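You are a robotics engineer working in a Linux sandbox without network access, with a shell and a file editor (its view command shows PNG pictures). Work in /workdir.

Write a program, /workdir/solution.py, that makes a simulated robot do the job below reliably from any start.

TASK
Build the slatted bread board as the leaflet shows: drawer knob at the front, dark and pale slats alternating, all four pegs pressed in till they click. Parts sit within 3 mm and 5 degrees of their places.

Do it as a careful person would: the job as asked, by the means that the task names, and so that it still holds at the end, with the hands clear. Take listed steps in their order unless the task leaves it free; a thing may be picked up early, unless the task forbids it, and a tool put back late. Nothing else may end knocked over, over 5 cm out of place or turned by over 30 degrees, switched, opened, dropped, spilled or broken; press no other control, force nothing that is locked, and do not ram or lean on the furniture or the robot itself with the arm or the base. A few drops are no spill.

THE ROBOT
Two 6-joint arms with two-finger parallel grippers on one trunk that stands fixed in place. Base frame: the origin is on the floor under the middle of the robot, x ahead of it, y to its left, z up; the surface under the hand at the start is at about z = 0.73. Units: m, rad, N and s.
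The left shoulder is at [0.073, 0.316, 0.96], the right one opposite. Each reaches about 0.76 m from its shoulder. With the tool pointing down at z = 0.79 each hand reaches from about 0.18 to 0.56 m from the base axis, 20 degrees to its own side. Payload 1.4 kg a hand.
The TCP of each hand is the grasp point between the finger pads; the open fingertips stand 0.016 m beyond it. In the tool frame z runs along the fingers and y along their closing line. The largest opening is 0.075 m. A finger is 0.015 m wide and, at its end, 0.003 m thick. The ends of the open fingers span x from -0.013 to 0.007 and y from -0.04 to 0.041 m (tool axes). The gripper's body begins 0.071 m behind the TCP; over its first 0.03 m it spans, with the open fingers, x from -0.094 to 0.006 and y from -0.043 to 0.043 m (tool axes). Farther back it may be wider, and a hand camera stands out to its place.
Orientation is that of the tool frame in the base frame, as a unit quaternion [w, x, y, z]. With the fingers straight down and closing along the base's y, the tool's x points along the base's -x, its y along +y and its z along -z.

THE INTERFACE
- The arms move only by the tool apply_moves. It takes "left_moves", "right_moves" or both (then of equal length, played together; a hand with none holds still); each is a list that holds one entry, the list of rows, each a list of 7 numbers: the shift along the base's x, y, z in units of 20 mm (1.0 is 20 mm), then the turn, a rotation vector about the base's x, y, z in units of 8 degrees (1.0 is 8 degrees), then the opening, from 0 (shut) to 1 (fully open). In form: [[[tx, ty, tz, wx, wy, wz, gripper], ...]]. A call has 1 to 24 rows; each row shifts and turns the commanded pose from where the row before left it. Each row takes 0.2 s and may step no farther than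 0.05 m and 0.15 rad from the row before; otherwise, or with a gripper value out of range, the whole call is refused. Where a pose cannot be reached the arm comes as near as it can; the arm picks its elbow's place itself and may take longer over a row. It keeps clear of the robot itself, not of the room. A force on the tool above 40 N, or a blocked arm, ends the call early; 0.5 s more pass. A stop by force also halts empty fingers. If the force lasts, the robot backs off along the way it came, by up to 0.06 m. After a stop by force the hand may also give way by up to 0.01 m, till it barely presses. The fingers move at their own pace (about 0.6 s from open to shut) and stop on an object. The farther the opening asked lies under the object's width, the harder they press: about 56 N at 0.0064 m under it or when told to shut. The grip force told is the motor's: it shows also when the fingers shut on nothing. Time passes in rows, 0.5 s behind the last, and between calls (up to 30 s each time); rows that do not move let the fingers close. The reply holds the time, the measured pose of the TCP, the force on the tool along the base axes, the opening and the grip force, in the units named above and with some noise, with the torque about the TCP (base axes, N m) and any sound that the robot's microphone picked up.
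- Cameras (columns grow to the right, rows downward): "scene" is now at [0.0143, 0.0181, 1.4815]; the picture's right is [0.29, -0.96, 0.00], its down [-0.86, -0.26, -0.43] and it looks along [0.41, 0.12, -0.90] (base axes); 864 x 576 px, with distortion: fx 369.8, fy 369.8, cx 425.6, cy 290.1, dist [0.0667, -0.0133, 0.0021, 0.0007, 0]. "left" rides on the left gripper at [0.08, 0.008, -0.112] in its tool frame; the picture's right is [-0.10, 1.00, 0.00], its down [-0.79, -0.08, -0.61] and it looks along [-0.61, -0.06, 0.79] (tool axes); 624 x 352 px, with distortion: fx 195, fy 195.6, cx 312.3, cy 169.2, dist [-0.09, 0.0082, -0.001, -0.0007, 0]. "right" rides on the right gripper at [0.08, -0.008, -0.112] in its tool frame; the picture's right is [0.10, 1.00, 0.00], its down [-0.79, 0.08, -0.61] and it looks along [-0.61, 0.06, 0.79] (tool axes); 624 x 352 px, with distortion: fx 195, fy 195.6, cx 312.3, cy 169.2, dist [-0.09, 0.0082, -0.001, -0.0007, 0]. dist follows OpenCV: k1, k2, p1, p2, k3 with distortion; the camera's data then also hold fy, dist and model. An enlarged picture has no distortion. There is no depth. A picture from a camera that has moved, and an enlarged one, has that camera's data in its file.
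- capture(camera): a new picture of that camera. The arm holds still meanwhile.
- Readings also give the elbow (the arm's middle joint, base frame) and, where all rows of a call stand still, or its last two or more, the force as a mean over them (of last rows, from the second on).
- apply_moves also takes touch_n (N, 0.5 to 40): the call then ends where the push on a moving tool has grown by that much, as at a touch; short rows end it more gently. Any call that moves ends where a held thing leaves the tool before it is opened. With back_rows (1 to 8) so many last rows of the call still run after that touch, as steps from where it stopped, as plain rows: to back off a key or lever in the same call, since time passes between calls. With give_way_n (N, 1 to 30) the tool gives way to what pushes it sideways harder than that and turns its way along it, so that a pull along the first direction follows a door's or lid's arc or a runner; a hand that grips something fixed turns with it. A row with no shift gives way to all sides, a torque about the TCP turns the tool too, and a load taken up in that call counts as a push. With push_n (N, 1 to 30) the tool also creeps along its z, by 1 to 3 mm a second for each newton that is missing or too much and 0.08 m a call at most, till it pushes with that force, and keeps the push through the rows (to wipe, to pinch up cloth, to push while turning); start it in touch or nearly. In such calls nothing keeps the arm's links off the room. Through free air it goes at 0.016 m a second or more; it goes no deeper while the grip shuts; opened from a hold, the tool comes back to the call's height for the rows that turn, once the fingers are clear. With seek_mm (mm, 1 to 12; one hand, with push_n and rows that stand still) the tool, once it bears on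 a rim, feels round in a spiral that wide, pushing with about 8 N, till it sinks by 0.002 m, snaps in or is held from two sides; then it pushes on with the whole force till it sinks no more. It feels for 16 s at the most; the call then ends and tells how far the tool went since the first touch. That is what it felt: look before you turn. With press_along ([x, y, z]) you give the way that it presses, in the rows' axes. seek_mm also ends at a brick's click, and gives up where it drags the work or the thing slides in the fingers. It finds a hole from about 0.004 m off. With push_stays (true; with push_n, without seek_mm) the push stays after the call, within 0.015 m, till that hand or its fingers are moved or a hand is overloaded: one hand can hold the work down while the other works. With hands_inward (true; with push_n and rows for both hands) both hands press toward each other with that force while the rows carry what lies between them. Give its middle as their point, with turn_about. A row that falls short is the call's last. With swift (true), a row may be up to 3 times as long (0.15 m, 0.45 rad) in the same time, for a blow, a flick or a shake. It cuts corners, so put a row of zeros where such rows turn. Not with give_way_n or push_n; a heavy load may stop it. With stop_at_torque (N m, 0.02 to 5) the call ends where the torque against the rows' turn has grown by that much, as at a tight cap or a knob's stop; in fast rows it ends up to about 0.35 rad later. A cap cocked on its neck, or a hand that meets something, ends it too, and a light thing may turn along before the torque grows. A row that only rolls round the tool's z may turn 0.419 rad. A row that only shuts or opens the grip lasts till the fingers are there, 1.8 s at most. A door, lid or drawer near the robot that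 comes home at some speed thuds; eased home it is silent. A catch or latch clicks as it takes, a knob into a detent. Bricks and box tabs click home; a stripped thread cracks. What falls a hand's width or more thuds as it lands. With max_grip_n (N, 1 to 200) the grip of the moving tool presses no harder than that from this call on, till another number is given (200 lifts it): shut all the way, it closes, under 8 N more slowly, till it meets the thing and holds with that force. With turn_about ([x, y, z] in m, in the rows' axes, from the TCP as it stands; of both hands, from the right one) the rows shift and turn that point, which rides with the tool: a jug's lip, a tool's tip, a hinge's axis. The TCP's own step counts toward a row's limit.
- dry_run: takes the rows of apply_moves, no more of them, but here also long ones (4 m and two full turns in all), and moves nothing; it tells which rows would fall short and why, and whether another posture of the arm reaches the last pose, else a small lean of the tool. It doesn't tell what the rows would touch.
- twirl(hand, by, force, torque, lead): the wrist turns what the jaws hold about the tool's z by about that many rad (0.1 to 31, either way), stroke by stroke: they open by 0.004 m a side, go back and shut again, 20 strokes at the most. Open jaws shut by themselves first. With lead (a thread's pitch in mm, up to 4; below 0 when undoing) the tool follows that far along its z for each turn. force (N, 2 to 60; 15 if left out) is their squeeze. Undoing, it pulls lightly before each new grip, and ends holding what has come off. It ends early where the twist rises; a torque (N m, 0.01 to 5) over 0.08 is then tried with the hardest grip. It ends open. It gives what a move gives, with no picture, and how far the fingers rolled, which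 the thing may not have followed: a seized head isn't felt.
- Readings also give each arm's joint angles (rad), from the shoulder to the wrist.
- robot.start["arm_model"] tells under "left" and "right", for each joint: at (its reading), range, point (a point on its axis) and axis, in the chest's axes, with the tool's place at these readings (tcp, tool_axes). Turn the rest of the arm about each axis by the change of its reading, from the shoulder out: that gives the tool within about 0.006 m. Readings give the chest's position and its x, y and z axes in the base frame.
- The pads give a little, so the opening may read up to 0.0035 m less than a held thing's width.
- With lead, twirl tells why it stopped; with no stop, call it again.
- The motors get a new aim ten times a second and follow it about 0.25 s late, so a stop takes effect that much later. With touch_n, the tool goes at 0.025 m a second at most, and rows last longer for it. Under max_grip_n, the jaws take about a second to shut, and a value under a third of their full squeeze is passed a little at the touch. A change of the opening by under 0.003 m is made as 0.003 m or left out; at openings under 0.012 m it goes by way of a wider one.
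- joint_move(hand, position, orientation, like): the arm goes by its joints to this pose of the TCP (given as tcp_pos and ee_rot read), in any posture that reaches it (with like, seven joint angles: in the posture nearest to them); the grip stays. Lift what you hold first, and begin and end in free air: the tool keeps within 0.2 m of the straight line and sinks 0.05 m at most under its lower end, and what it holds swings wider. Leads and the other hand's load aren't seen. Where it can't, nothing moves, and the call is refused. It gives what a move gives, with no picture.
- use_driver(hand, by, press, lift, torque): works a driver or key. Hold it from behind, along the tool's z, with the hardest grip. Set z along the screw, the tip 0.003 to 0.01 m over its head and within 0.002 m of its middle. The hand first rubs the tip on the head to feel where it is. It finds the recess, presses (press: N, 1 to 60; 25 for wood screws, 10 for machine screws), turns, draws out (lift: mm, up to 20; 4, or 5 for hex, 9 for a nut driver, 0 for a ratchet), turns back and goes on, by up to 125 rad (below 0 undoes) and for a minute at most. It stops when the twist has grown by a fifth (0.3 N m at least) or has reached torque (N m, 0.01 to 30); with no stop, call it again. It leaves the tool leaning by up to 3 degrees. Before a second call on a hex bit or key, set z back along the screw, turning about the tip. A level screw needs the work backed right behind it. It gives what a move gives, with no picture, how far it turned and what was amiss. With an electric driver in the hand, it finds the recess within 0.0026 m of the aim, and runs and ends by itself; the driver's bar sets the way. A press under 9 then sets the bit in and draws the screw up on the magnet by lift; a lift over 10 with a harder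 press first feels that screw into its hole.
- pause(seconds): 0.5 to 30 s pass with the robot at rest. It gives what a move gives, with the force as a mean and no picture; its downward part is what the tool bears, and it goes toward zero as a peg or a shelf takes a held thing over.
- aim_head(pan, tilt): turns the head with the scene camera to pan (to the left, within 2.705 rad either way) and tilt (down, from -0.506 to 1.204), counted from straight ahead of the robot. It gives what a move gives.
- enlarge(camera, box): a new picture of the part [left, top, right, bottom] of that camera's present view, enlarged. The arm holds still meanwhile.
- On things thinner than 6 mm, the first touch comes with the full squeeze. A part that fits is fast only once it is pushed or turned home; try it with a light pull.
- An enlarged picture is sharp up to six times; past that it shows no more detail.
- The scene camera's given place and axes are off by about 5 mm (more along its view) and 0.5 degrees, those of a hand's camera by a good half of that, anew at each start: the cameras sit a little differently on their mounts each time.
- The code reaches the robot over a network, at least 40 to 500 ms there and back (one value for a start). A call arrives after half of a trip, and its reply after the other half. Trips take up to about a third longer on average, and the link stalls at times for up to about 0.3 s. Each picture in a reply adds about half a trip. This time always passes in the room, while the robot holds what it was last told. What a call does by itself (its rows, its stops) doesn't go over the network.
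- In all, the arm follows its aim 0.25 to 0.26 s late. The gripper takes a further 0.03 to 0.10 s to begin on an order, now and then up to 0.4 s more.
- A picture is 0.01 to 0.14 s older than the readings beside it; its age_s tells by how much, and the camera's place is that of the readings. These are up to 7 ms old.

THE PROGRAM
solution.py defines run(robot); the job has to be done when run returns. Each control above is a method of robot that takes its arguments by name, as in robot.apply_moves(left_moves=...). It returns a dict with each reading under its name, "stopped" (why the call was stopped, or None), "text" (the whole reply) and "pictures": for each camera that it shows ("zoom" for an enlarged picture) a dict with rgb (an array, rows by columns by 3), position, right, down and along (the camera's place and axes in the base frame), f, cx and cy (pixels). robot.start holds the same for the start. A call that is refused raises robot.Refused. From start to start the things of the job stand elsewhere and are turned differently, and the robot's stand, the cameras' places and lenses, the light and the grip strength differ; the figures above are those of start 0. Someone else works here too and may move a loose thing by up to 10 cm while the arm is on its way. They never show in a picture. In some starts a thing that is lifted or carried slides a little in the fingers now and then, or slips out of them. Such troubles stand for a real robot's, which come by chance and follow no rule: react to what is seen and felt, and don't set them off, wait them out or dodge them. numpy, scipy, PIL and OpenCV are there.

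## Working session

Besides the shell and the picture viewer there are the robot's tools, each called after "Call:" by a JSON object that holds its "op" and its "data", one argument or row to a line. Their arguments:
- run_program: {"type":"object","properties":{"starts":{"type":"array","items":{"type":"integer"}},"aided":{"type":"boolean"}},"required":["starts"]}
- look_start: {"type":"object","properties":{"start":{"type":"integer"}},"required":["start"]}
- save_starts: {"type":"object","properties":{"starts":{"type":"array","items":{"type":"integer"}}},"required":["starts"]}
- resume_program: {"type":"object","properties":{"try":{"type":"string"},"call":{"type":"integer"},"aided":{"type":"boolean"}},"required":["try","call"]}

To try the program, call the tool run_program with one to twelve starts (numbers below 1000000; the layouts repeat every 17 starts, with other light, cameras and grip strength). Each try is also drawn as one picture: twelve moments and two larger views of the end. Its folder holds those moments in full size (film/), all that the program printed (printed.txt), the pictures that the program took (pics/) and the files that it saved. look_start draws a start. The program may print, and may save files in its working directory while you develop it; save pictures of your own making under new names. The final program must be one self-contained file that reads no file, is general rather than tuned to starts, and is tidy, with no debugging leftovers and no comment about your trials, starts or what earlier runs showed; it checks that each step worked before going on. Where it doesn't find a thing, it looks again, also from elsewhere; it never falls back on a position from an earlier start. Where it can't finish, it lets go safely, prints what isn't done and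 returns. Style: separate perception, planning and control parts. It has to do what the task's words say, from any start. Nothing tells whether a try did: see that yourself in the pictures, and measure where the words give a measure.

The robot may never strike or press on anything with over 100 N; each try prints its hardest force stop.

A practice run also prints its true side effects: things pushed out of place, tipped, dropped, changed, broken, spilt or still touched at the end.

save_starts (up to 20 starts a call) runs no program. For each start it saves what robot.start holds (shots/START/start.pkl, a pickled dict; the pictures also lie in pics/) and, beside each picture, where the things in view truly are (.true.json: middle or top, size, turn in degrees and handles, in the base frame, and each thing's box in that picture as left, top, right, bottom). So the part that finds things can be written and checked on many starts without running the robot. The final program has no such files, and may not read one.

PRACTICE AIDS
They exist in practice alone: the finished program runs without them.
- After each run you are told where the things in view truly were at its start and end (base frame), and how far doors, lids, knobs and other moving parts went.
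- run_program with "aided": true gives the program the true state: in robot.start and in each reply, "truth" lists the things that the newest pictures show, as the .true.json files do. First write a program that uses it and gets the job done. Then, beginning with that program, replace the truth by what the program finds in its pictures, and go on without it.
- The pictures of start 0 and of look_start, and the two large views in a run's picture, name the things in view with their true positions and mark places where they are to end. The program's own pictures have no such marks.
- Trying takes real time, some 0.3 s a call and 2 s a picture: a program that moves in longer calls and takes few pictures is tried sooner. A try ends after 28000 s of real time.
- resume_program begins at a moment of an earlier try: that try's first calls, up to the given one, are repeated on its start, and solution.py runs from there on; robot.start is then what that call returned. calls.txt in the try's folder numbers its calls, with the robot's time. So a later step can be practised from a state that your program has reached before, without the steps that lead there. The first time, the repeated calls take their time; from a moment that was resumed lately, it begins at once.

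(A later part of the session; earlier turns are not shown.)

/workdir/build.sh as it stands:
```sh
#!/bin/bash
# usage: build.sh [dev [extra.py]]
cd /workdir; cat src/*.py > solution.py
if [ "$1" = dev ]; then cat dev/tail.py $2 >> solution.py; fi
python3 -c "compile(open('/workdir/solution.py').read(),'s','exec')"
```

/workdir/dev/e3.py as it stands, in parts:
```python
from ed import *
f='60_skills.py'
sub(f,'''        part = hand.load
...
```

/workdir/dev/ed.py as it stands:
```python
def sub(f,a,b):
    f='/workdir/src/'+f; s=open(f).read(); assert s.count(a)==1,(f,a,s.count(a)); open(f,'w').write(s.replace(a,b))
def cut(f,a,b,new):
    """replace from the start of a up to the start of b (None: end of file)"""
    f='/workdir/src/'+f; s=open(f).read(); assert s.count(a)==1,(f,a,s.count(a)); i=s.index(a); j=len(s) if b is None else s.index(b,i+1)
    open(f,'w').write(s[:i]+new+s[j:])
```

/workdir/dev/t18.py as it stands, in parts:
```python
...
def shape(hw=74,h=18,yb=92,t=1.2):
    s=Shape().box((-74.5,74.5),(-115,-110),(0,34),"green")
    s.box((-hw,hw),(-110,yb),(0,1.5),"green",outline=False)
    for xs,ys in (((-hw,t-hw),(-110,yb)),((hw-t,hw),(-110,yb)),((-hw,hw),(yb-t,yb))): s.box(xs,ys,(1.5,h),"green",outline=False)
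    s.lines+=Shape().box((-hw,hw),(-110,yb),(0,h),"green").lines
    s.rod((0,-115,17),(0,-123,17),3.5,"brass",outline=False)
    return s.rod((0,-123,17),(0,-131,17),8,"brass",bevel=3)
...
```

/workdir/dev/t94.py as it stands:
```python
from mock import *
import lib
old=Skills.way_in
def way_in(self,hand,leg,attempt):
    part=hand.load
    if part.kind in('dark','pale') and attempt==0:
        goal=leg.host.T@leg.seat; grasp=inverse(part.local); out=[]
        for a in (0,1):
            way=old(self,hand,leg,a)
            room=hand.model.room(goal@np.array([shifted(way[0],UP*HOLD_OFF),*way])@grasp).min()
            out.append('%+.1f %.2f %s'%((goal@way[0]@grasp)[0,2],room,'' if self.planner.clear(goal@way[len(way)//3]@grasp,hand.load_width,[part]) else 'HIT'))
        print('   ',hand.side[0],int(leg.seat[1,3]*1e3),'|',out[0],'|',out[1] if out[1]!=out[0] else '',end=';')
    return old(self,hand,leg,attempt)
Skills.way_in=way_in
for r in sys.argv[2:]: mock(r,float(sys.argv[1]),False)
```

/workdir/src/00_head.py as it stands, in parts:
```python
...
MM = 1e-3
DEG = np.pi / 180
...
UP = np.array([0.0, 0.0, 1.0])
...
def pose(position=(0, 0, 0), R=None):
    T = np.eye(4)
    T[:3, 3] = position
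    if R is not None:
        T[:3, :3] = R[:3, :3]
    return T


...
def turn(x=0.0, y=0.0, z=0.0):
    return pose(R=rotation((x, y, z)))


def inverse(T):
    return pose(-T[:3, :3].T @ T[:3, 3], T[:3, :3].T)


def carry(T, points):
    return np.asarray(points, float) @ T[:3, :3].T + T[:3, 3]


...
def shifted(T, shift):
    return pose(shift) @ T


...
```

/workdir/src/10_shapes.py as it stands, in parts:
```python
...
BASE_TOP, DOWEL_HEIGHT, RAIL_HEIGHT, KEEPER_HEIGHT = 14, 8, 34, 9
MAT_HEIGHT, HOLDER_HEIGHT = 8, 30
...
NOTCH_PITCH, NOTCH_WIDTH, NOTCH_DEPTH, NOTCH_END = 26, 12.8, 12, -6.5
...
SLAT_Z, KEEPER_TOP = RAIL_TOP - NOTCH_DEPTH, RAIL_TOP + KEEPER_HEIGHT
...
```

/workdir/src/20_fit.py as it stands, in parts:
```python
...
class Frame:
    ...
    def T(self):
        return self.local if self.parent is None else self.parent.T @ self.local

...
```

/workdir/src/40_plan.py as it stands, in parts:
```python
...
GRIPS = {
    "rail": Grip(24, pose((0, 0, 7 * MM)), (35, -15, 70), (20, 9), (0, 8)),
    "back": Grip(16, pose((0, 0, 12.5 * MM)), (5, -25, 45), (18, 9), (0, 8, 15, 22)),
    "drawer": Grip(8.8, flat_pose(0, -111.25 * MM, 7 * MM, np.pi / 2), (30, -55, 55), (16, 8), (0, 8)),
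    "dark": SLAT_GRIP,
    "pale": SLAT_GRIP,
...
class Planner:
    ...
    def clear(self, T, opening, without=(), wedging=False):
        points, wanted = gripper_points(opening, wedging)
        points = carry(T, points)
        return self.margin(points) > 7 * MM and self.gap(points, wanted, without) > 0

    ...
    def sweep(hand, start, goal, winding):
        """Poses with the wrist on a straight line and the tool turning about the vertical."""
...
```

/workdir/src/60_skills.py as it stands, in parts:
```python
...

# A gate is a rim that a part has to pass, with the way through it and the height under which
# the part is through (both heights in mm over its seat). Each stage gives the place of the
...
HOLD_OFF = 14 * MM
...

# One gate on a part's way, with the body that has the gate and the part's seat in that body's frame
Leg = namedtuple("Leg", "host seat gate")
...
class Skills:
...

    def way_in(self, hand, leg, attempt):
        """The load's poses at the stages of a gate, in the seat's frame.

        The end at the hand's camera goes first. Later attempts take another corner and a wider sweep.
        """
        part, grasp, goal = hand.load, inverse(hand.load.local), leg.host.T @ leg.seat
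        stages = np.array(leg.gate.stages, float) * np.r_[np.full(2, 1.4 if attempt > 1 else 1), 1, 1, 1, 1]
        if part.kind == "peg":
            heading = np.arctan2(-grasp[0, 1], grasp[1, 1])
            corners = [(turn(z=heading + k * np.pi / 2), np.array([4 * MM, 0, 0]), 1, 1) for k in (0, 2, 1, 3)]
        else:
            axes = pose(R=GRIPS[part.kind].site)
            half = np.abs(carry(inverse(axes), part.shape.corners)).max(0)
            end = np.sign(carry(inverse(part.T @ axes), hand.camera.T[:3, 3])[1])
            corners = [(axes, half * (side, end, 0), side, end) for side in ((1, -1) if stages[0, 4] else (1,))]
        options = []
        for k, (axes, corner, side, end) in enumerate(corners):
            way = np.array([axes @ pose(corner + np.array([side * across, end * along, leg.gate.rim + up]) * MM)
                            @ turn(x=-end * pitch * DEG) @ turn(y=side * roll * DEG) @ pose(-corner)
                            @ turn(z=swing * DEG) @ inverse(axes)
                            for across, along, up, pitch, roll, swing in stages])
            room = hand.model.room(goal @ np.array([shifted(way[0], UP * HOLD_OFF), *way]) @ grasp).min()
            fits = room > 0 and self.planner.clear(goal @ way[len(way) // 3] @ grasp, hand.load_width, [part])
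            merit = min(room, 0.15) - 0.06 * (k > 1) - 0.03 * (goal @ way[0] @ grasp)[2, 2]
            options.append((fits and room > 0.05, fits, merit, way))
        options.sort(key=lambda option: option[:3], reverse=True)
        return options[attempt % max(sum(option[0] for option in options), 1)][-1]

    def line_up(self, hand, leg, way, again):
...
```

```bash
cd /workdir/dev; cat > _e.py <<'E'
from ed import *
sub('60_skills.py','''        The end at the hand's camera goes first. Later attempts take another corner and a wider sweep.
''','''        The end at the hand's camera goes first. Where the arm has no room for the full roll it
        rolls less. Later attempts take another corner and a wider sweep.
''')
cut('60_skills.py','''        options = []
        for k, (axes, corner, side, end) in enumerate(corners):''','        options.sort(','''        options, full = [], stages[0, 4]
        for (k, (axes, corner, side, end)), most in itertools.product(enumerate(corners), {full, min(full, 19)}):
            tempered = np.clip(stages, -np.inf if most == full else (-3, -9, -99, -9, 0, -9), (9, 9, 9, 9, most, 9))
            way = np.array([axes @ pose(corner + np.array([side * across, end * along, leg.gate.rim + up]) * MM)
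                            @ turn(x=-end * pitch * DEG) @ turn(y=side * roll * DEG) @ pose(-corner)
                            @ turn(z=swing * DEG) @ inverse(axes)
                            for across, along, up, pitch, roll, swing in tempered])
            tools = goal @ np.array([shifted(way[0], UP * HOLD_OFF), *way]) @ grasp
            room = hand.model.room(tools).min()
            fits = room > 0 and self.planner.clear(tools[len(tools) // 3], hand.load_width, [part])
            merit = (min(room, 0.15) - 0.06 * (k > 1) - 0.1 * (most < full) - 0.03 * tools[0, 2, 2]
                     - 0.04 * tools[0, 0, 2] * (part.kind != "peg"))
            options.append((fits and room > 0.05, fits, merit, way))
''')
E
python3 _e.py; cd ..; grep -n "tempered" -B3 -A3 src/60_skills.py | head -30
```

```text
331-            corners = [(axes, half * (side, end, 0), side, end) for side in ((1, -1) if stages[0, 4] else (1,))]
332-        options, full = [], stages[0, 4]
333-        for (k, (axes, corner, side, end)), most in itertools.product(enumerate(corners), {full, min(full, 19)}):
334:            tempered = np.clip(stages, -np.inf if most == full else (-3, -9, -99, -9, 0, -9), (9, 9, 9, 9, most, 9))
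335-            way = np.array([axes @ pose(corner + np.array([side * across, end * along, leg.gate.rim + up]) * MM)
336-                            @ turn(x=-end * pitch * DEG) @ turn(y=side * roll * DEG) @ pose(-corner)
337-                            @ turn(z=swing * DEG) @ inverse(axes)
338:                            for across, along, up, pitch, roll, swing in tempered])
339-            tools = goal @ np.array([shifted(way[0], UP * HOLD_OFF), *way]) @ grasp
340-            room = hand.model.room(tools).min()
341-            fits = room > 0 and self.planner.clear(tools[len(tools) // 3], hand.load_width, [part])
```

```bash
cd /workdir/dev; cat > _e.py <<'E'
from ed import *
cut('60_skills.py','# A gate is a rim','# One gate on a part','''# A gate is a rim that a part has to pass, with ways through it (best first) and the height under
# which the part is through (both heights in mm over its seat). Each stage of a way gives the place
# of the part's lowest corner (mm across, along and over the rim), how far the part is tipped toward
# that corner (degrees along and across) and how far it is swung about its middle. The corner
# goes in first and slides up to the walls, which then guide the rest.
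Gate = namedtuple("Gate", "rim ways through")
END_FIRST = [(0, -2.5, 2, 2.5, 0, 0), (0, -2.5, -6, 2.5, 0, 0), (0, 2.5, -6, 2.5, 0, 0),
             (0, 2.5, -7, 0, 0, 0), (0, 0.5, -11, 0, 0, 0)]
SIDE_FIRST = [(-3, -4, 3, 4, 0, 0), (-3, -4, -7, 4, 0, 0), (-3, 5, -7, 4, 0, 0),
              (-3, 5, -8, 0, 0, 0), (-3, 1, -14, 0, 0, 0)]
RIM_FIRST = [(-2.2, 0, 1.5, 0, 14, 0), (-2.2, 0, -3, 0, 14, 0), (3.5, 0, -3, 0, 14, 0),
             (3.5, 2, -3.5, 0, 12, 0), (3.5, -2, -4, 0, 9, 0), (2.5, 1.5, -4.5, 0, 5, 0),
             (1.5, -1, -5, 0, 2, 0), (0, 0, -7.5, 0, 0, 0)]


def corner_first(inset, roll):
    return [(-inset, -3, 1.5, 3, roll, 0), (-inset, -3, -4, 3, roll, 0), (2.5 - inset, 4.5, -4.5, 3, roll, 0),
            (0.5 - inset, 3, -4, -0.3, roll, 0), (3.5, 2.5, -4.3, -0.3, roll, 0), (3.5, 2.5, -4.5, 0, 18, 0),
            (3.5, 2.5, -5.2, 0, 14, 1.2), (3.5, 2.5, -6.2, 0, 11, -1.2), (3, 2, -7.5, 0, 7, 1.2),
            (3, 2, -8, 0, 3, -1.2), (1, 1, -9, 0, 0, 0), (0, 0, -13.5, 0, 0, 0)]


def straight(top, depth):
    return [(0, 0, top, 0, 0, 0), (0, 0, -depth, 0, 0, 0)]


PEG_SET = 30
HOLD_OFF = 14 * MM
ONTO_DOWELS = Gate(DOWEL_HEIGHT, [straight(1.5, DOWEL_HEIGHT + 1.5)], 2.5)
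INTO_NOTCHES = Gate(NOTCH_DEPTH, [corner_first(4.5, 28), corner_first(3, 20)], 2.3)
GATES = {
    "rail": [ONTO_DOWELS],
    "back": [Gate(RAIL_HEIGHT, [END_FIRST], RAIL_HEIGHT - 6.5), ONTO_DOWELS],
    "drawer": [Gate(RAIL_HEIGHT, [SIDE_FIRST], RAIL_HEIGHT - 8), Gate(0, [straight(1.5, 2)], 4)],
    "dark": [INTO_NOTCHES],
    "pale": [INTO_NOTCHES],
    "keeper": [Gate(0, [straight(5, 0)], 7)],
}
THROUGH_KEEPER = Gate(KEEPER_TOP - PEG_SET, [RIM_FIRST], KEEPER_TOP - PEG_SET - 3.8)
INTO_HOLDER = Gate(HOLDER_HEIGHT - 12, [RIM_FIRST], HOLDER_HEIGHT - 12 - 3.8)

''')
cut('60_skills.py','''    def way_in(self''','        options.sort(','''    def way_in(self, hand, leg, attempt):
        """The load's poses at the stages of a gate, in the seat's frame.

        The end at the hand's camera goes first. Later attempts take another corner and a wider sweep.
        """
        part, grasp, goal = hand.load, inverse(hand.load.local), leg.host.T @ leg.seat
        ways = np.array(leg.gate.ways, float) * np.r_[np.full(2, 1.4 if attempt > 1 else 1), 1, 1, 1, 1]
        if part.kind == "peg":
            heading = np.arctan2(-grasp[0, 1], grasp[1, 1])
            corners = [(turn(z=heading + k * np.pi / 2), np.array([4 * MM, 0, 0]), 1, 1) for k in (0, 2, 1, 3)]
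        else:
            axes = pose(R=GRIPS[part.kind].site)
            half = np.abs(carry(inverse(axes), part.shape.corners)).max(0)
            end = np.sign(carry(inverse(part.T @ axes), hand.camera.T[:3, 3])[1])
            corners = [(axes, half * (side, end, 0), side, end) for side in ((1, -1) if ways[0, 0, 4] else (1,))]
        options = []
        for (k, (axes, corner, side, end)), (rank, stages) in itertools.product(enumerate(corners), enumerate(ways)):
            way = np.array([axes @ pose(corner + np.array([side * across, end * along, leg.gate.rim + up]) * MM)
                            @ turn(x=-end * pitch * DEG) @ turn(y=side * roll * DEG) @ pose(-corner)
                            @ turn(z=swing * DEG) @ inverse(axes)
                            for across, along, up, pitch, roll, swing in stages])
            tools = goal @ np.array([shifted(way[0], UP * HOLD_OFF), *way]) @ grasp
            room = hand.model.room(tools).min()
            fits = room > 0 and self.planner.clear(tools[len(tools) // 3], hand.load_width, [part])
            outward, _, upward = tools[0, :3, 2]
            merit = min(room, 0.15) - 0.06 * (k > 1) - 0.1 * rank - 0.03 * upward - 0.04 * outward * (len(ways) > 1)
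            options.append((fits and room > 0.05, fits, merit, way))
''')
E
python3 _e.py; cd ..; grep -n "stages\|gate\.\|len(way)" src/*.py; ./build.sh; cd dev;  (python3 t94.py 0.25 012_start45 012_start35 > ../tmp/m1.txt 2>&1 &  python3 t94.py 0.25 012_start47 012_start38 > ../tmp/m2.txt 2>&1; wait); cat ../tmp/m1.txt ../tmp/m2.txt | sed 's/    / /g; s/  / /g'
```

```text
src/60_skills.py:316:            hand.trace([shifted(hand.aim, UP * ((first.gate.rim + 17) * MM - height))], 6 * MM)
src/60_skills.py:320:        """The load's poses at the stages of a gate, in the seat's frame.
src/60_skills.py:325:        ways = np.array(leg.gate.ways, float) * np.r_[np.full(2, 1.4 if attempt > 1 else 1), 1, 1, 1, 1]
src/60_skills.py:335:        for (k, (axes, corner, side, end)), (rank, stages) in itertools.product(enumerate(corners), enumerate(ways)):
src/60_skills.py:336:            way = np.array([axes @ pose(corner + np.array([side * across, end * along, leg.gate.rim + up]) * MM)
src/60_skills.py:339:                            for across, along, up, pitch, roll, swing in stages])
src/60_skills.py:396:        through = (gate.through + 0.3 * attempt) * MM
src/60_skills.py:399:        if len(way) > 2 or not gate.rim:
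 l 78 | +0.4 0.12 | +0.3 0.12 ; l 26 | +0.5 0.16 | +0.3 0.16 ; l -26 | +0.5 0.14 | +0.3 0.18 ; l -78 | -0.3 0.08 | +0.3 0.07 ; l 52 | +0.5 0.14 | +0.3 0.14 ; l 0 | +0.5 0.17 | +0.3 0.17 ; l -52 | +0.5 0.09 | +0.3 0.14 ;012_start45 True sim 886 calls 364 cpu 23
 l 78 | +0.5 0.16 | +0.3 0.16 ; l 26 | +0.5 0.25 | +0.3 0.25 ; l -26 | +0.5 0.31 | -0.5 0.06 ; l -78 | -0.5 0.21 | -0.3 0.27 ; l 52 | +0.5 0.21 | +0.3 0.21 ; l 0 | +0.5 0.29 | +0.3 0.29 ; l -52 | -0.5 0.16 | +0.5 0.25 ;012_start35 True sim 828 calls 352 cpu 22
 l 78 | +0.5 0.15 | +0.3 0.15 ; l 26 | +0.5 0.18 | +0.3 0.18 ; l -26 | +0.5 0.13 | +0.3 0.18 ; l -78 | -0.3 0.12 | +0.3 0.06 ; l 52 | +0.5 0.17 | +0.3 0.17 ; l 0 | +0.5 0.18 | +0.3 0.18 ; l -52 | +0.5 0.07 | +0.3 0.12 ;012_start47 True sim 882 calls 372 cpu 28
 l 78 | +0.5 0.23 | +0.3 0.23 ; l 26 | +0.5 0.19 | -0.3 0.19 ; l -26 | -0.5 0.17 | +0.5 0.12 ; l -78 | -0.5 0.24 | +0.5 0.32 ; l 52 | +0.5 0.21 | +0.3 0.21 ; l 0 | -0.5 0.14 | +0.4 0.39 ; l -52 | -0.5 0.21 | +0.5 0.39 ;012_start38 True sim 787 calls 330 cpu 20
```

```bash
cd /workdir; ./build.sh dev; cp -r src bak/src_015; df -h /workdir | tail -1
```

```text
/dev/vda        252G   20G   62G  25% /
```

Call:
{"op": "run_program", "data": {
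  "starts": [68,69,70,71,72,73,74,76,79,81,83,84],
  "aided": true
}}

```text
start 68: the program ran to its end; ended at 911 s after 659 calls; force stops 0; side effects: none; picture: runs/015_start68/film.png
truly, at the start (base frame, m): bread board base middle [0.461, 0.191, 0.741], turned -89.0 degrees; notched rail middle [0.347, -0.002, 0.755], turned -92.0 degrees; notched rail middle [0.345, -0.068, 0.755], turned -92.0 degrees; back rail middle [0.548, 0.52, 0.755], turned -90.0 degrees; crumb drawer middle [0.34, -0.2, 0.755], turned -92.0 degrees; dark slat middle [0.258, 0.52, 0.752], turned -90.0 degrees; pale slat middle [0.422, 0.52, 0.752], turned -90.0 degrees; dark slat middle [0.299, 0.52, 0.752], turned -90.0 degrees; pale slat middle [0.34, 0.52, 0.752], turned -90.0 degrees; dark slat middle [0.381, 0.52, 0.752], turned -90.0 degrees; pale slat middle [0.504, 0.52, 0.752], turned -90.0 degrees; dark slat middle [0.463, 0.52, 0.752], turned -90.0 degrees; keeper strip middle [0.489, -0.135, 0.75], turned -2.0 degrees; keeper strip middle [0.539, -0.136, 0.75], turned -2.0 degrees; locking peg middle [0.28, 0.36, 0.769], turned -90.0 degrees; locking peg middle [0.35, 0.36, 0.769], turned -90.0 degrees
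truly, at the end (base frame, m): bread board base middle [0.379, 0.17, 0.741], turned -91.0 degrees; notched rail middle [0.378, 0.082, 0.761], turned 89.0 degrees; notched rail middle [0.38, 0.258, 0.761], turned -90.0 degrees; back rail middle [0.481, 0.169, 0.761], turned -91.0 degrees; crumb drawer middle [0.36, 0.172, 0.761], turned -90.0 degrees; dark slat middle [0.457, 0.169, 0.772], turned -91.0 degrees; pale slat middle [0.378, 0.17, 0.772], turned 89.0 degrees; dark slat middle [0.405, 0.17, 0.772], turned 89.0 degrees; pale slat middle [0.431, 0.17, 0.772], turned -91.0 degrees; dark slat middle [0.352, 0.17, 0.772], turned 89.0 degrees; pale slat middle [0.327, 0.171, 0.772], turned 89.0 degrees; dark slat middle [0.301, 0.171, 0.772], turned 89.0 degrees; keeper strip middle [0.377, 0.082, 0.782], turned -91.0 degrees; keeper strip middle [0.38, 0.258, 0.782], turned 89.0 degrees; locking peg middle [0.476, 0.081, 0.768], turned -103.0 degrees; locking peg middle [0.478, 0.257, 0.768], turned -91.0 degrees
done 17 clicked 4 real 3326

start 69: the program ran to its end; ended at 1279 s after 854 calls; force stops 1, the hardest at 43 N; side effects: none; picture: runs/015_start69/film.png
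truly, at the start (base frame, m): bread board base middle [0.452, 0.078, 0.741], turned -86.0 degrees; notched rail middle [0.262, 0.076, 0.747], turned 162.0 degrees; notched rail middle [0.361, -0.154, 0.755], turned -92.0 degrees; back rail middle [0.548, 0.42, 0.755], turned -90.0 degrees; crumb drawer middle [0.357, -0.286, 0.755], turned -92.0 degrees; dark slat middle [0.258, 0.42, 0.752], turned -90.0 degrees; pale slat middle [0.422, 0.42, 0.752], turned -90.0 degrees; dark slat middle [0.299, 0.42, 0.752], turned -90.0 degrees; pale slat middle [0.34, 0.42, 0.752], turned -90.0 degrees; dark slat middle [0.381, 0.42, 0.752], turned -90.0 degrees; pale slat middle [0.504, 0.42, 0.752], turned -90.0 degrees; dark slat middle [0.463, 0.42, 0.752], turned -90.0 degrees; keeper strip middle [0.506, -0.22, 0.75], turned -2.0 degrees; keeper strip middle [0.556, -0.221, 0.75], turned -2.0 degrees; locking peg middle [0.28, 0.26, 0.769], turned -90.0 degrees; locking peg middle [0.35, 0.26, 0.769], turned -90.0 degrees
truly, at the end (base frame, m): bread board base middle [0.398, 0.075, 0.741], turned -89.0 degrees; notched rail middle [0.399, -0.013, 0.761], turned 91.0 degrees; notched rail middle [0.397, 0.163, 0.761], turned -89.0 degrees; back rail middle [0.5, 0.076, 0.761], turned 90.0 degrees; crumb drawer middle [0.379, 0.074, 0.761], turned -89.0 degrees; dark slat middle [0.476, 0.077, 0.772], turned -89.0 degrees; pale slat middle [0.398, 0.075, 0.772], turned 91.0 degrees; dark slat middle [0.424, 0.076, 0.772], turned 91.0 degrees; pale slat middle [0.45, 0.075, 0.772], turned 91.0 degrees; dark slat middle [0.372, 0.075, 0.772], turned 91.0 degrees; pale slat middle [0.346, 0.074, 0.772], turned -89.0 degrees; dark slat middle [0.321, 0.074, 0.772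], turned -89.0 degrees; keeper strip middle [0.398, -0.012, 0.782], turned 91.0 degrees; keeper strip middle [0.397, 0.163, 0.782], turned 91.0 degrees; locking peg middle [0.497, -0.012, 0.768], turned -39.0 degrees; locking peg middle [0.495, 0.164, 0.768], turned -90.0 degrees
done 17 clicked 4 real 4645

start 70: the program ran to its end; ended at 1029 s after 641 calls; force stops 0; side effects: none; picture: runs/015_start70/film.png
truly, at the start (base frame, m): bread board base middle [0.447, 0.026, 0.741], turned -90.0 degrees; notched rail middle [0.348, -0.138, 0.755], turned -90.0 degrees; notched rail middle [0.332, -0.212, 0.755], turned -90.0 degrees; back rail middle [0.548, 0.37, 0.755], turned -90.0 degrees; crumb drawer middle [0.332, -0.344, 0.755], turned -90.0 degrees; dark slat middle [0.258, 0.37, 0.752], turned -90.0 degrees; pale slat middle [0.422, 0.37, 0.752], turned -90.0 degrees; dark slat middle [0.299, 0.37, 0.752], turned -90.0 degrees; pale slat middle [0.34, 0.37, 0.752], turned -90.0 degrees; dark slat middle [0.381, 0.37, 0.752], turned -90.0 degrees; pale slat middle [0.504, 0.37, 0.752], turned -90.0 degrees; dark slat middle [0.463, 0.37, 0.752], turned -90.0 degrees; keeper strip middle [0.478, -0.274, 0.75], turned 0.0 degrees; keeper strip middle [0.528, -0.273, 0.75], turned 0.0 degrees; locking peg middle [0.262, 0.207, 0.744], turned -62.0 degrees; locking peg middle [0.35, 0.21, 0.769], turned -90.0 degrees
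truly, at the end (base frame, m): bread board base middle [0.413, 0.023, 0.741], turned -87.0 degrees; notched rail middle [0.417, -0.065, 0.761], turned 93.0 degrees; notched rail middle [0.408, 0.111, 0.761], turned -87.0 degrees; back rail middle [0.514, 0.029, 0.761], turned 93.0 degrees; crumb drawer middle [0.394, 0.024, 0.761], turned -87.0 degrees; dark slat middle [0.438, 0.025, 0.772], turned 93.0 degrees; pale slat middle [0.412, 0.024, 0.772], turned -87.0 degrees; dark slat middle [0.49, 0.028, 0.772], turned 93.0 degrees; pale slat middle [0.465, 0.025, 0.772], turned 93.0 degrees; dark slat middle [0.386, 0.023, 0.772], turned -87.0 degrees; pale slat middle [0.361, 0.021, 0.772], turned -87.0 degrees; dark slat middle [0.334, 0.02, 0.772], turned -87.0 degrees; keeper strip middle [0.417, -0.065, 0.782], turned -87.0 degrees; keeper strip middle [0.408, 0.111, 0.782], turned -87.0 degrees; locking peg middle [0.319, -0.07, 0.768], turned 65.0 degrees; locking peg middle [0.515, -0.06, 0.768], turned 179.0 degrees
done 17 clicked 4 real 3697

start 71: the program ran to its end; ended at 952 s after 605 calls; force stops 0; side effects: none; picture: runs/015_start71/film.png
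truly, at the start (base frame, m): bread board base middle [0.499, 0.033, 0.741], turned -92.0 degrees; notched rail middle [0.322, 0.014, 0.747], turned -164.0 degrees; notched rail middle [0.397, -0.228, 0.755], turned 91.0 degrees; back rail middle [0.598, 0.37, 0.755], turned -90.0 degrees; crumb drawer middle [0.402, -0.349, 0.755], turned -91.0 degrees; dark slat middle [0.308, 0.37, 0.752], turned -90.0 degrees; pale slat middle [0.472, 0.37, 0.752], turned -90.0 degrees; dark slat middle [0.349, 0.37, 0.752], turned -90.0 degrees; pale slat middle [0.39, 0.37, 0.752], turned -90.0 degrees; dark slat middle [0.431, 0.37, 0.752], turned -90.0 degrees; pale slat middle [0.554, 0.37, 0.752], turned -90.0 degrees; dark slat middle [0.513, 0.37, 0.752], turned -90.0 degrees; keeper strip middle [0.55, -0.281, 0.75], turned -1.0 degrees; keeper strip middle [0.6, -0.282, 0.75], turned -1.0 degrees; locking peg middle [0.33, 0.21, 0.769], turned -90.0 degrees; locking peg middle [0.4, 0.21, 0.769], turned -90.0 degrees
truly, at the end (base frame, m): bread board base middle [0.398, 0.023, 0.741], turned -89.0 degrees; notched rail middle [0.4, -0.065, 0.761], turned 91.0 degrees; notched rail middle [0.396, 0.112, 0.761], turned -89.0 degrees; back rail middle [0.5, 0.025, 0.761], turned 91.0 degrees; crumb drawer middle [0.38, 0.025, 0.761], turned -89.0 degrees; dark slat middle [0.476, 0.025, 0.772], turned 91.0 degrees; pale slat middle [0.398, 0.023, 0.772], turned -89.0 degrees; dark slat middle [0.424, 0.025, 0.772], turned -89.0 degrees; pale slat middle [0.45, 0.025, 0.772], turned -89.0 degrees; dark slat middle [0.372, 0.023, 0.772], turned -89.0 degrees; pale slat middle [0.346, 0.022, 0.772], turned -89.0 degrees; dark slat middle [0.32, 0.023, 0.772],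 turned -89.0 degrees; keeper strip middle [0.4, -0.065, 0.782], turned 91.0 degrees; keeper strip middle [0.396, 0.111, 0.782], turned 91.0 degrees; locking peg middle [0.498, -0.063, 0.769], turned -99.0 degrees; locking peg middle [0.495, 0.113, 0.768], turned -169.0 degrees
done 17 clicked 4 real 3370

start 72: the program ran to its end; ended at 889 s after 643 calls; force stops 0; side effects: none; picture: runs/015_start72/film.png
truly, at the start (base frame, m): bread board base middle [0.502, 0.183, 0.741], turned -89.0 degrees; notched rail middle [0.289, 0.087, 0.753], turned 3.0 degrees; notched rail middle [0.401, -0.052, 0.755], turned -91.0 degrees; back rail middle [0.598, 0.52, 0.755], turned -90.0 degrees; crumb drawer middle [0.377, -0.19, 0.755], turned -70.0 degrees; dark slat middle [0.308, 0.52, 0.752], turned -90.0 degrees; pale slat middle [0.478, 0.569, 0.751], turned -95.0 degrees; dark slat middle [0.349, 0.52, 0.752], turned -90.0 degrees; pale slat middle [0.39, 0.52, 0.752], turned -90.0 degrees; dark slat middle [0.431, 0.52, 0.752], turned -90.0 degrees; pale slat middle [0.554, 0.52, 0.752], turned -90.0 degrees; dark slat middle [0.513, 0.52, 0.752], turned -90.0 degrees; keeper strip middle [0.546, -0.117, 0.75], turned -1.0 degrees; keeper strip middle [0.596, -0.118, 0.75], turned -1.0 degrees; locking peg middle [0.33, 0.36, 0.769], turned -90.0 degrees; locking peg middle [0.4, 0.36, 0.769], turned -90.0 degrees
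truly, at the end (base frame, m): bread board base middle [0.402, 0.179, 0.741], turned -89.0 degrees; notched rail middle [0.404, 0.091, 0.761], turned 92.0 degrees; notched rail middle [0.399, 0.267, 0.761], turned -88.0 degrees; back rail middle [0.504, 0.181, 0.761], turned 92.0 degrees; crumb drawer middle [0.383, 0.179, 0.761], turned -88.0 degrees; dark slat middle [0.479, 0.18, 0.772], turned -88.0 degrees; pale slat middle [0.402, 0.179, 0.772], turned 92.0 degrees; dark slat middle [0.428, 0.179, 0.772], turned -88.0 degrees; pale slat middle [0.454, 0.181, 0.772], turned -89.0 degrees; dark slat middle [0.375, 0.178, 0.772], turned -89.0 degrees; pale slat middle [0.35, 0.178, 0.772], turned -89.0 degrees; dark slat middle [0.323, 0.177, 0.772], turned -89.0 degrees; keeper strip middle [0.404, 0.091, 0.782], turned -88.0 degrees; keeper strip middle [0.399, 0.267, 0.782], turned -89.0 degrees; locking peg middle [0.502, 0.093, 0.768], turned -47.0 degrees; locking peg middle [0.497, 0.269, 0.768], turned -89.0 degrees
done 17 clicked 4 real 3232

start 73: the program ran to its end; ended at 1064 s after 662 calls; force stops 0; side effects: none; picture: runs/015_start73/film.png
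truly, at the start (base frame, m): bread board base middle [0.482, 0.036, 0.741], turned -89.0 degrees; notched rail middle [0.383, -0.166, 0.755], turned -86.0 degrees; notched rail middle [0.388, -0.231, 0.755], turned -86.0 degrees; back rail middle [0.598, 0.37, 0.755], turned -90.0 degrees; crumb drawer middle [0.386, -0.355, 0.755], turned 91.0 degrees; dark slat middle [0.308, 0.37, 0.752], turned -90.0 degrees; pale slat middle [0.472, 0.37, 0.752], turned -90.0 degrees; dark slat middle [0.349, 0.37, 0.752], turned -90.0 degrees; pale slat middle [0.39, 0.37, 0.752], turned -90.0 degrees; dark slat middle [0.431, 0.37, 0.752], turned -90.0 degrees; pale slat middle [0.554, 0.37, 0.752], turned -90.0 degrees; dark slat middle [0.513, 0.37, 0.752], turned -90.0 degrees; keeper strip middle [0.538, -0.282, 0.75], turned 4.0 degrees; keeper strip middle [0.588, -0.278, 0.75], turned 4.0 degrees; locking peg middle [0.33, 0.21, 0.769], turned -90.0 degrees; locking peg middle [0.4, 0.21, 0.769], turned -90.0 degrees
truly, at the end (base frame, m): bread board base middle [0.392, 0.014, 0.741], turned -87.0 degrees; notched rail middle [0.397, -0.074, 0.761], turned 93.0 degrees; notched rail middle [0.388, 0.102, 0.761], turned -87.0 degrees; back rail middle [0.494, 0.02, 0.761], turned 93.0 degrees; crumb drawer middle [0.375, 0.012, 0.761], turned -87.0 degrees; dark slat middle [0.47, 0.018, 0.772], turned 93.0 degrees; pale slat middle [0.393, 0.014, 0.772], turned -87.0 degrees; dark slat middle [0.419, 0.015, 0.772], turned -87.0 degrees; pale slat middle [0.445, 0.017, 0.772], turned -87.0 degrees; dark slat middle [0.367, 0.013, 0.772], turned -87.0 degrees; pale slat middle [0.341, 0.011, 0.772], turned -87.0 degrees; dark slat middle [0.314, 0.01, 0.772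], turned -87.0 degrees; keeper strip middle [0.397, -0.074, 0.782], turned -87.0 degrees; keeper strip middle [0.388, 0.102, 0.782], turned -87.0 degrees; locking peg middle [0.495, -0.069, 0.768], turned -176.0 degrees; locking peg middle [0.486, 0.107, 0.768], turned -147.0 degrees
done 17 clicked 4 real 3716

start 74: the program ran to its end; ended at 217 s after 147 calls; force stops 0; side effects: none; picture: runs/015_start74/film.png
truly, at the start (base frame, m): bread board base middle [0.49, 0.01, 0.741], turned -92.0 degrees; notched rail middle [0.324, -0.049, 0.752], turned -179.0 degrees; notched rail middle [0.401, -0.221, 0.755], turned -94.0 degrees; back rail middle [0.598, 0.37, 0.755], turned -90.0 degrees; crumb drawer middle [0.391, -0.353, 0.755], turned -94.0 degrees; dark slat middle [0.308, 0.37, 0.752], turned -90.0 degrees; pale slat middle [0.472, 0.37, 0.752], turned -90.0 degrees; dark slat middle [0.349, 0.37, 0.752], turned -90.0 degrees; pale slat middle [0.39, 0.37, 0.752], turned -90.0 degrees; dark slat middle [0.431, 0.37, 0.752], turned -90.0 degrees; pale slat middle [0.554, 0.37, 0.752], turned -90.0 degrees; dark slat middle [0.513, 0.37, 0.752], turned -90.0 degrees; keeper strip middle [0.542, -0.294, 0.75], turned -4.0 degrees; keeper strip middle [0.592, -0.297, 0.75], turned -4.0 degrees; locking peg middle [0.33, 0.21, 0.769], turned -90.0 degrees; locking peg middle [0.4, 0.21, 0.769], turned -90.0 degrees
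truly, at the end (base frame, m): bread board base middle [0.398, 0.018, 0.741], turned -91.0 degrees; notched rail middle [0.399, 0.106, 0.761], turned -91.0 degrees; notched rail middle [0.397, -0.069, 0.761], turned 89.0 degrees; back rail middle [0.47, 0.243, 0.755], turned -7.0 degrees; crumb drawer middle [0.391, -0.353, 0.755], turned -94.0 degrees; dark slat middle [0.308, 0.37, 0.752], turned -90.0 degrees; pale slat middle [0.472, 0.37, 0.752], turned -90.0 degrees; dark slat middle [0.349, 0.37, 0.752], turned -90.0 degrees; pale slat middle [0.39, 0.37, 0.752], turned -90.0 degrees; dark slat middle [0.431, 0.37, 0.752], turned -90.0 degrees; pale slat middle [0.554, 0.37, 0.752], turned -90.0 degrees; dark slat middle [0.513, 0.37, 0.752], turned -90.0 degrees; keeper strip middle [0.542, -0.294, 0.75], turned -4.0 degrees; keeper strip middle [0.592, -0.297, 0.75], turned -4.0 degrees; locking peg middle [0.33, 0.21, 0.769], turned -90.0 degrees; locking peg middle [0.4, 0.21, 0.769], turned -90.0 degrees
Stopped, because the back isn't where it was. Not done: back rail, drawer, dark slat 7, dark slat 5, dark slat 3, dark slat 1, pale slat 6, pale slat 4, pale slat 2, right keeper, left keeper, back right peg, back left peg, front right peg, front left peg, pressing the back right peg, pressing the back left peg, pressing the front right peg, pressing the front left peg.
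done 2 clicked 0 real 628

start 76: the program ran to its end; ended at 1012 s after 686 calls; force stops 0; side effects: none; picture: runs/015_start76/film.png
truly, at the start (base frame, m): bread board base middle [0.437, 0.058, 0.741], turned -88.0 degrees; notched rail middle [0.259, 0.01, 0.752], turned 1.0 degrees; notched rail middle [0.354, -0.172, 0.755], turned -95.0 degrees; back rail middle [0.548, 0.42, 0.755], turned -90.0 degrees; crumb drawer middle [0.343, -0.303, 0.755], turned -95.0 degrees; dark slat middle [0.258, 0.42, 0.752], turned -90.0 degrees; pale slat middle [0.422, 0.42, 0.752], turned -90.0 degrees; dark slat middle [0.299, 0.42, 0.752], turned -90.0 degrees; pale slat middle [0.34, 0.42, 0.752], turned -90.0 degrees; dark slat middle [0.381, 0.42, 0.752], turned -90.0 degrees; pale slat middle [0.504, 0.42, 0.752], turned -90.0 degrees; dark slat middle [0.463, 0.42, 0.752], turned -90.0 degrees; keeper strip middle [0.495, -0.245, 0.75], turned -5.0 degrees; keeper strip middle [0.545, -0.249, 0.75], turned -5.0 degrees; locking peg middle [0.28, 0.26, 0.769], turned -90.0 degrees; locking peg middle [0.35, 0.26, 0.769], turned -90.0 degrees
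truly, at the end (base frame, m): bread board base middle [0.402, 0.066, 0.741], turned -91.0 degrees; notched rail middle [0.4, -0.022, 0.761], turned 89.0 degrees; notched rail middle [0.403, 0.154, 0.761], turned -91.0 degrees; back rail middle [0.504, 0.064, 0.761], turned 89.0 degrees; crumb drawer middle [0.384, 0.067, 0.761], turned -91.0 degrees; dark slat middle [0.48, 0.065, 0.772], turned 89.0 degrees; pale slat middle [0.402, 0.066, 0.772], turned -91.0 degrees; dark slat middle [0.428, 0.066, 0.772], turned 89.0 degrees; pale slat middle [0.454, 0.064, 0.772], turned 89.0 degrees; dark slat middle [0.376, 0.066, 0.772], turned 89.0 degrees; pale slat middle [0.35, 0.067, 0.772], turned -91.0 degrees; dark slat middle [0.324, 0.068, 0.772], turned -91.0 degrees; keeper strip middle [0.4, -0.022, 0.782], turned 89.0 degrees; keeper strip middle [0.404, 0.154, 0.782], turned 89.0 degrees; locking peg middle [0.498, -0.024, 0.769], turned -171.0 degrees; locking peg middle [0.502, 0.152, 0.768], turned -171.0 degrees
done 17 clicked 4 real 3489

start 79: the program ran to its end; ended at 1076 s after 655 calls; force stops 0; side effects: none; picture: runs/015_start79/film.png
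truly, at the start (base frame, m): bread board base middle [0.453, -0.024, 0.741], turned -93.0 degrees; notched rail middle [0.323, -0.205, 0.755], turned -90.0 degrees; notched rail middle [0.323, -0.271, 0.755], turned -90.0 degrees; back rail middle [0.548, 0.32, 0.755], turned -90.0 degrees; crumb drawer middle [0.317, -0.397, 0.755], turned 92.0 degrees; dark slat middle [0.258, 0.32, 0.752], turned -90.0 degrees; pale slat middle [0.422, 0.32, 0.752], turned -90.0 degrees; dark slat middle [0.299, 0.32, 0.752], turned -90.0 degrees; pale slat middle [0.34, 0.32, 0.752], turned -90.0 degrees; dark slat middle [0.381, 0.32, 0.752], turned -90.0 degrees; pale slat middle [0.504, 0.32, 0.752], turned -90.0 degrees; dark slat middle [0.463, 0.32, 0.752], turned -90.0 degrees; keeper strip middle [0.47, -0.332, 0.75], turned 0.0 degrees; keeper strip middle [0.52, -0.332, 0.75], turned 0.0 degrees; locking peg middle [0.28, 0.16, 0.769], turned -90.0 degrees; locking peg middle [0.35, 0.16, 0.769], turned -90.0 degrees
truly, at the end (base frame, m): bread board base middle [0.398, -0.031, 0.741], turned -92.0 degrees; notched rail middle [0.4, 0.056, 0.761], turned -92.0 degrees; notched rail middle [0.396, -0.12, 0.761], turned 88.0 degrees; back rail middle [0.5, -0.035, 0.761], turned 89.0 degrees; crumb drawer middle [0.378, -0.032, 0.761], turned -92.0 degrees; dark slat middle [0.475, -0.033, 0.772], turned 88.0 degrees; pale slat middle [0.398, -0.032, 0.772], turned -92.0 degrees; dark slat middle [0.424, -0.032, 0.772], turned -91.0 degrees; pale slat middle [0.45, -0.034, 0.772], turned 89.0 degrees; dark slat middle [0.372, -0.032, 0.772], turned -92.0 degrees; pale slat middle [0.346, -0.031, 0.772], turned -91.0 degrees; dark slat middle [0.32, -0.03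, 0.772], turned -92.0 degrees; keeper strip middle [0.395, -0.12, 0.782], turned -91.0 degrees; keeper strip middle [0.4, 0.057, 0.783], turned 89.0 degrees; locking peg middle [0.498, 0.054, 0.768], turned -61.0 degrees; locking peg middle [0.493, -0.122, 0.768], turned -93.0 degrees
done 17 clicked 4 real 3809

start 81: the program ran to its end; ended at 1066 s after 722 calls; force stops 0; side effects: none; picture: runs/015_start81/film.png
truly, at the start (base frame, m): bread board base middle [0.544, -0.02, 0.741], turned -82.0 degrees; notched rail middle [0.431, -0.205, 0.755], turned -86.0 degrees; notched rail middle [0.435, -0.271, 0.755], turned -86.0 degrees; back rail middle [0.649, 0.331, 0.755], turned -89.0 degrees; crumb drawer middle [0.444, -0.403, 0.755], turned -86.0 degrees; dark slat middle [0.359, 0.325, 0.752], turned -89.0 degrees; pale slat middle [0.523, 0.329, 0.752], turned -89.0 degrees; dark slat middle [0.4, 0.326, 0.752], turned -89.0 degrees; pale slat middle [0.441, 0.327, 0.752], turned -89.0 degrees; dark slat middle [0.482, 0.328, 0.752], turned -89.0 degrees; pale slat middle [0.605, 0.33, 0.752], turned -89.0 degrees; dark slat middle [0.564, 0.329, 0.752], turned -89.0 degrees; keeper strip middle [0.585, -0.323, 0.75], turned 4.0 degrees; keeper strip middle [0.635, -0.32, 0.75], turned 4.0 degrees; locking peg middle [0.385, 0.165, 0.769], turned -89.0 degrees; locking peg middle [0.455, 0.167, 0.769], turned -89.0 degrees
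truly, at the end (base frame, m): bread board base middle [0.408, -0.024, 0.741], turned -85.0 degrees; notched rail middle [0.401, 0.064, 0.761], turned -85.0 degrees; notched rail middle [0.416, -0.112, 0.761], turned 95.0 degrees; back rail middle [0.51, -0.015, 0.761], turned 95.0 degrees; crumb drawer middle [0.391, -0.025, 0.761], turned -85.0 degrees; dark slat middle [0.486, -0.017, 0.772], turned -85.0 degrees; pale slat middle [0.408, -0.025, 0.772], turned 95.0 degrees; dark slat middle [0.434, -0.021, 0.772], turned -85.0 degrees; pale slat middle [0.46, -0.021, 0.772], turned -85.0 degrees; dark slat middle [0.383, -0.026, 0.772], turned -85.0 degrees; pale slat middle [0.356, -0.028, 0.772], turned -85.0 degrees; dark slat middle [0.33, -0.031, 0.772], turned -85.0 degrees; keeper strip middle [0.415, -0.112, 0.782], turned 95.0 degrees; keeper strip middle [0.4, 0.063, 0.782], turned 95.0 degrees; locking peg middle [0.513, -0.104, 0.768], turned -85.0 degrees; locking peg middle [0.498, 0.072, 0.768], turned -53.0 degrees
done 17 clicked 4 real 3908

start 83: the program ran to its end; ended at 1002 s after 646 calls; force stops 0; side effects: none; picture: runs/015_start83/film.png
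truly, at the start (base frame, m): bread board base middle [0.45, 0.031, 0.741], turned -92.0 degrees; notched rail middle [0.333, -0.147, 0.755], turned -92.0 degrees; notched rail middle [0.331, -0.213, 0.755], turned -92.0 degrees; back rail middle [0.546, 0.381, 0.755], turned -89.0 degrees; crumb drawer middle [0.327, -0.345, 0.755], turned -92.0 degrees; dark slat middle [0.256, 0.376, 0.752], turned -89.0 degrees; pale slat middle [0.42, 0.379, 0.752], turned -89.0 degrees; dark slat middle [0.297, 0.377, 0.752], turned -89.0 degrees; pale slat middle [0.338, 0.377, 0.752], turned -89.0 degrees; dark slat middle [0.379, 0.378, 0.752], turned -89.0 degrees; pale slat middle [0.502, 0.38, 0.752], turned -89.0 degrees; dark slat middle [0.461, 0.379, 0.752], turned -89.0 degrees; keeper strip middle [0.475, -0.28, 0.75], turned -2.0 degrees; keeper strip middle [0.525, -0.281, 0.75], turned -2.0 degrees; locking peg middle [0.281, 0.238, 0.744], turned -176.0 degrees; locking peg middle [0.351, 0.218, 0.769], turned -89.0 degrees
truly, at the end (base frame, m): bread board base middle [0.397, 0.029, 0.741], turned -89.0 degrees; notched rail middle [0.399, -0.059, 0.761], turned 91.0 degrees; notched rail middle [0.395, 0.117, 0.761], turned -89.0 degrees; back rail middle [0.5, 0.031, 0.761], turned 91.0 degrees; crumb drawer middle [0.377, 0.028, 0.761], turned -89.0 degrees; dark slat middle [0.423, 0.03, 0.772], turned 91.0 degrees; pale slat middle [0.397, 0.029, 0.772], turned -89.0 degrees; dark slat middle [0.475, 0.032, 0.772], turned 91.0 degrees; pale slat middle [0.45, 0.03, 0.772], turned -89.0 degrees; dark slat middle [0.372, 0.029, 0.772], turned -89.0 degrees; pale slat middle [0.346, 0.029, 0.772], turned -89.0 degrees; dark slat middle [0.319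, 0.028, 0.772], turned -89.0 degrees; keeper strip middle [0.399, -0.059, 0.782], turned 91.0 degrees; keeper strip middle [0.395, 0.117, 0.783], turned -89.0 degrees; locking peg middle [0.301, -0.061, 0.768], turned 29.0 degrees; locking peg middle [0.497, -0.057, 0.768], turned -178.0 degrees
done 17 clicked 4 real 3403

start 84: the program ran to its end; ended at 1104 s after 724 calls; force stops 0; side effects: none; picture: runs/015_start84/film.png
truly, at the start (base frame, m): bread board base middle [0.433, 0.149, 0.741], turned -89.0 degrees; notched rail middle [0.33, -0.05, 0.755], turned -85.0 degrees; notched rail middle [0.336, -0.115, 0.755], turned -85.0 degrees; back rail middle [0.555, 0.481, 0.755], turned -91.0 degrees; crumb drawer middle [0.347, -0.247, 0.755], turned -85.0 degrees; dark slat middle [0.265, 0.485, 0.752], turned -91.0 degrees; pale slat middle [0.429, 0.483, 0.752], turned -91.0 degrees; dark slat middle [0.306, 0.485, 0.752], turned -91.0 degrees; pale slat middle [0.347, 0.484, 0.752], turned -91.0 degrees; dark slat middle [0.388, 0.484, 0.752], turned -91.0 degrees; pale slat middle [0.511, 0.482, 0.752], turned -91.0 degrees; dark slat middle [0.47, 0.482, 0.752], turned -91.0 degrees; keeper strip middle [0.486, -0.164, 0.75], turned 5.0 degrees; keeper strip middle [0.536, -0.16, 0.75], turned 5.0 degrees; locking peg middle [0.276, 0.345, 0.744], turned 7.0 degrees; locking peg middle [0.347, 0.303, 0.744], turned -2.0 degrees
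truly, at the end (base frame, m): bread board base middle [0.399, 0.129, 0.741], turned -87.0 degrees; notched rail middle [0.394, 0.218, 0.761], turned -87.0 degrees; notched rail middle [0.404, 0.041, 0.761], turned 93.0 degrees; back rail middle [0.501, 0.135, 0.761], turned 93.0 degrees; crumb drawer middle [0.38, 0.129, 0.761], turned -86.0 degrees; dark slat middle [0.477, 0.134, 0.772], turned 93.0 degrees; pale slat middle [0.399, 0.13, 0.772], turned 93.0 degrees; dark slat middle [0.425, 0.131, 0.772], turned 93.0 degrees; pale slat middle [0.451, 0.132, 0.772], turned 93.0 degrees; dark slat middle [0.373, 0.128, 0.772], turned 93.0 degrees; pale slat middle [0.347, 0.127, 0.772], turned 93.0 degrees; dark slat middle [0.321, 0.125, 0.772], turned 93.0 degrees; keeper strip middle [0.403, 0.042, 0.782], turned -87.0 degrees; keeper strip middle [0.394, 0.217, 0.783], turned 93.0 degrees; locking peg middle [0.501, 0.047, 0.768], turned -135.0 degrees; locking peg middle [0.492, 0.223, 0.768], turned -107.0 degrees
done 17 clicked 4 real 3803
```

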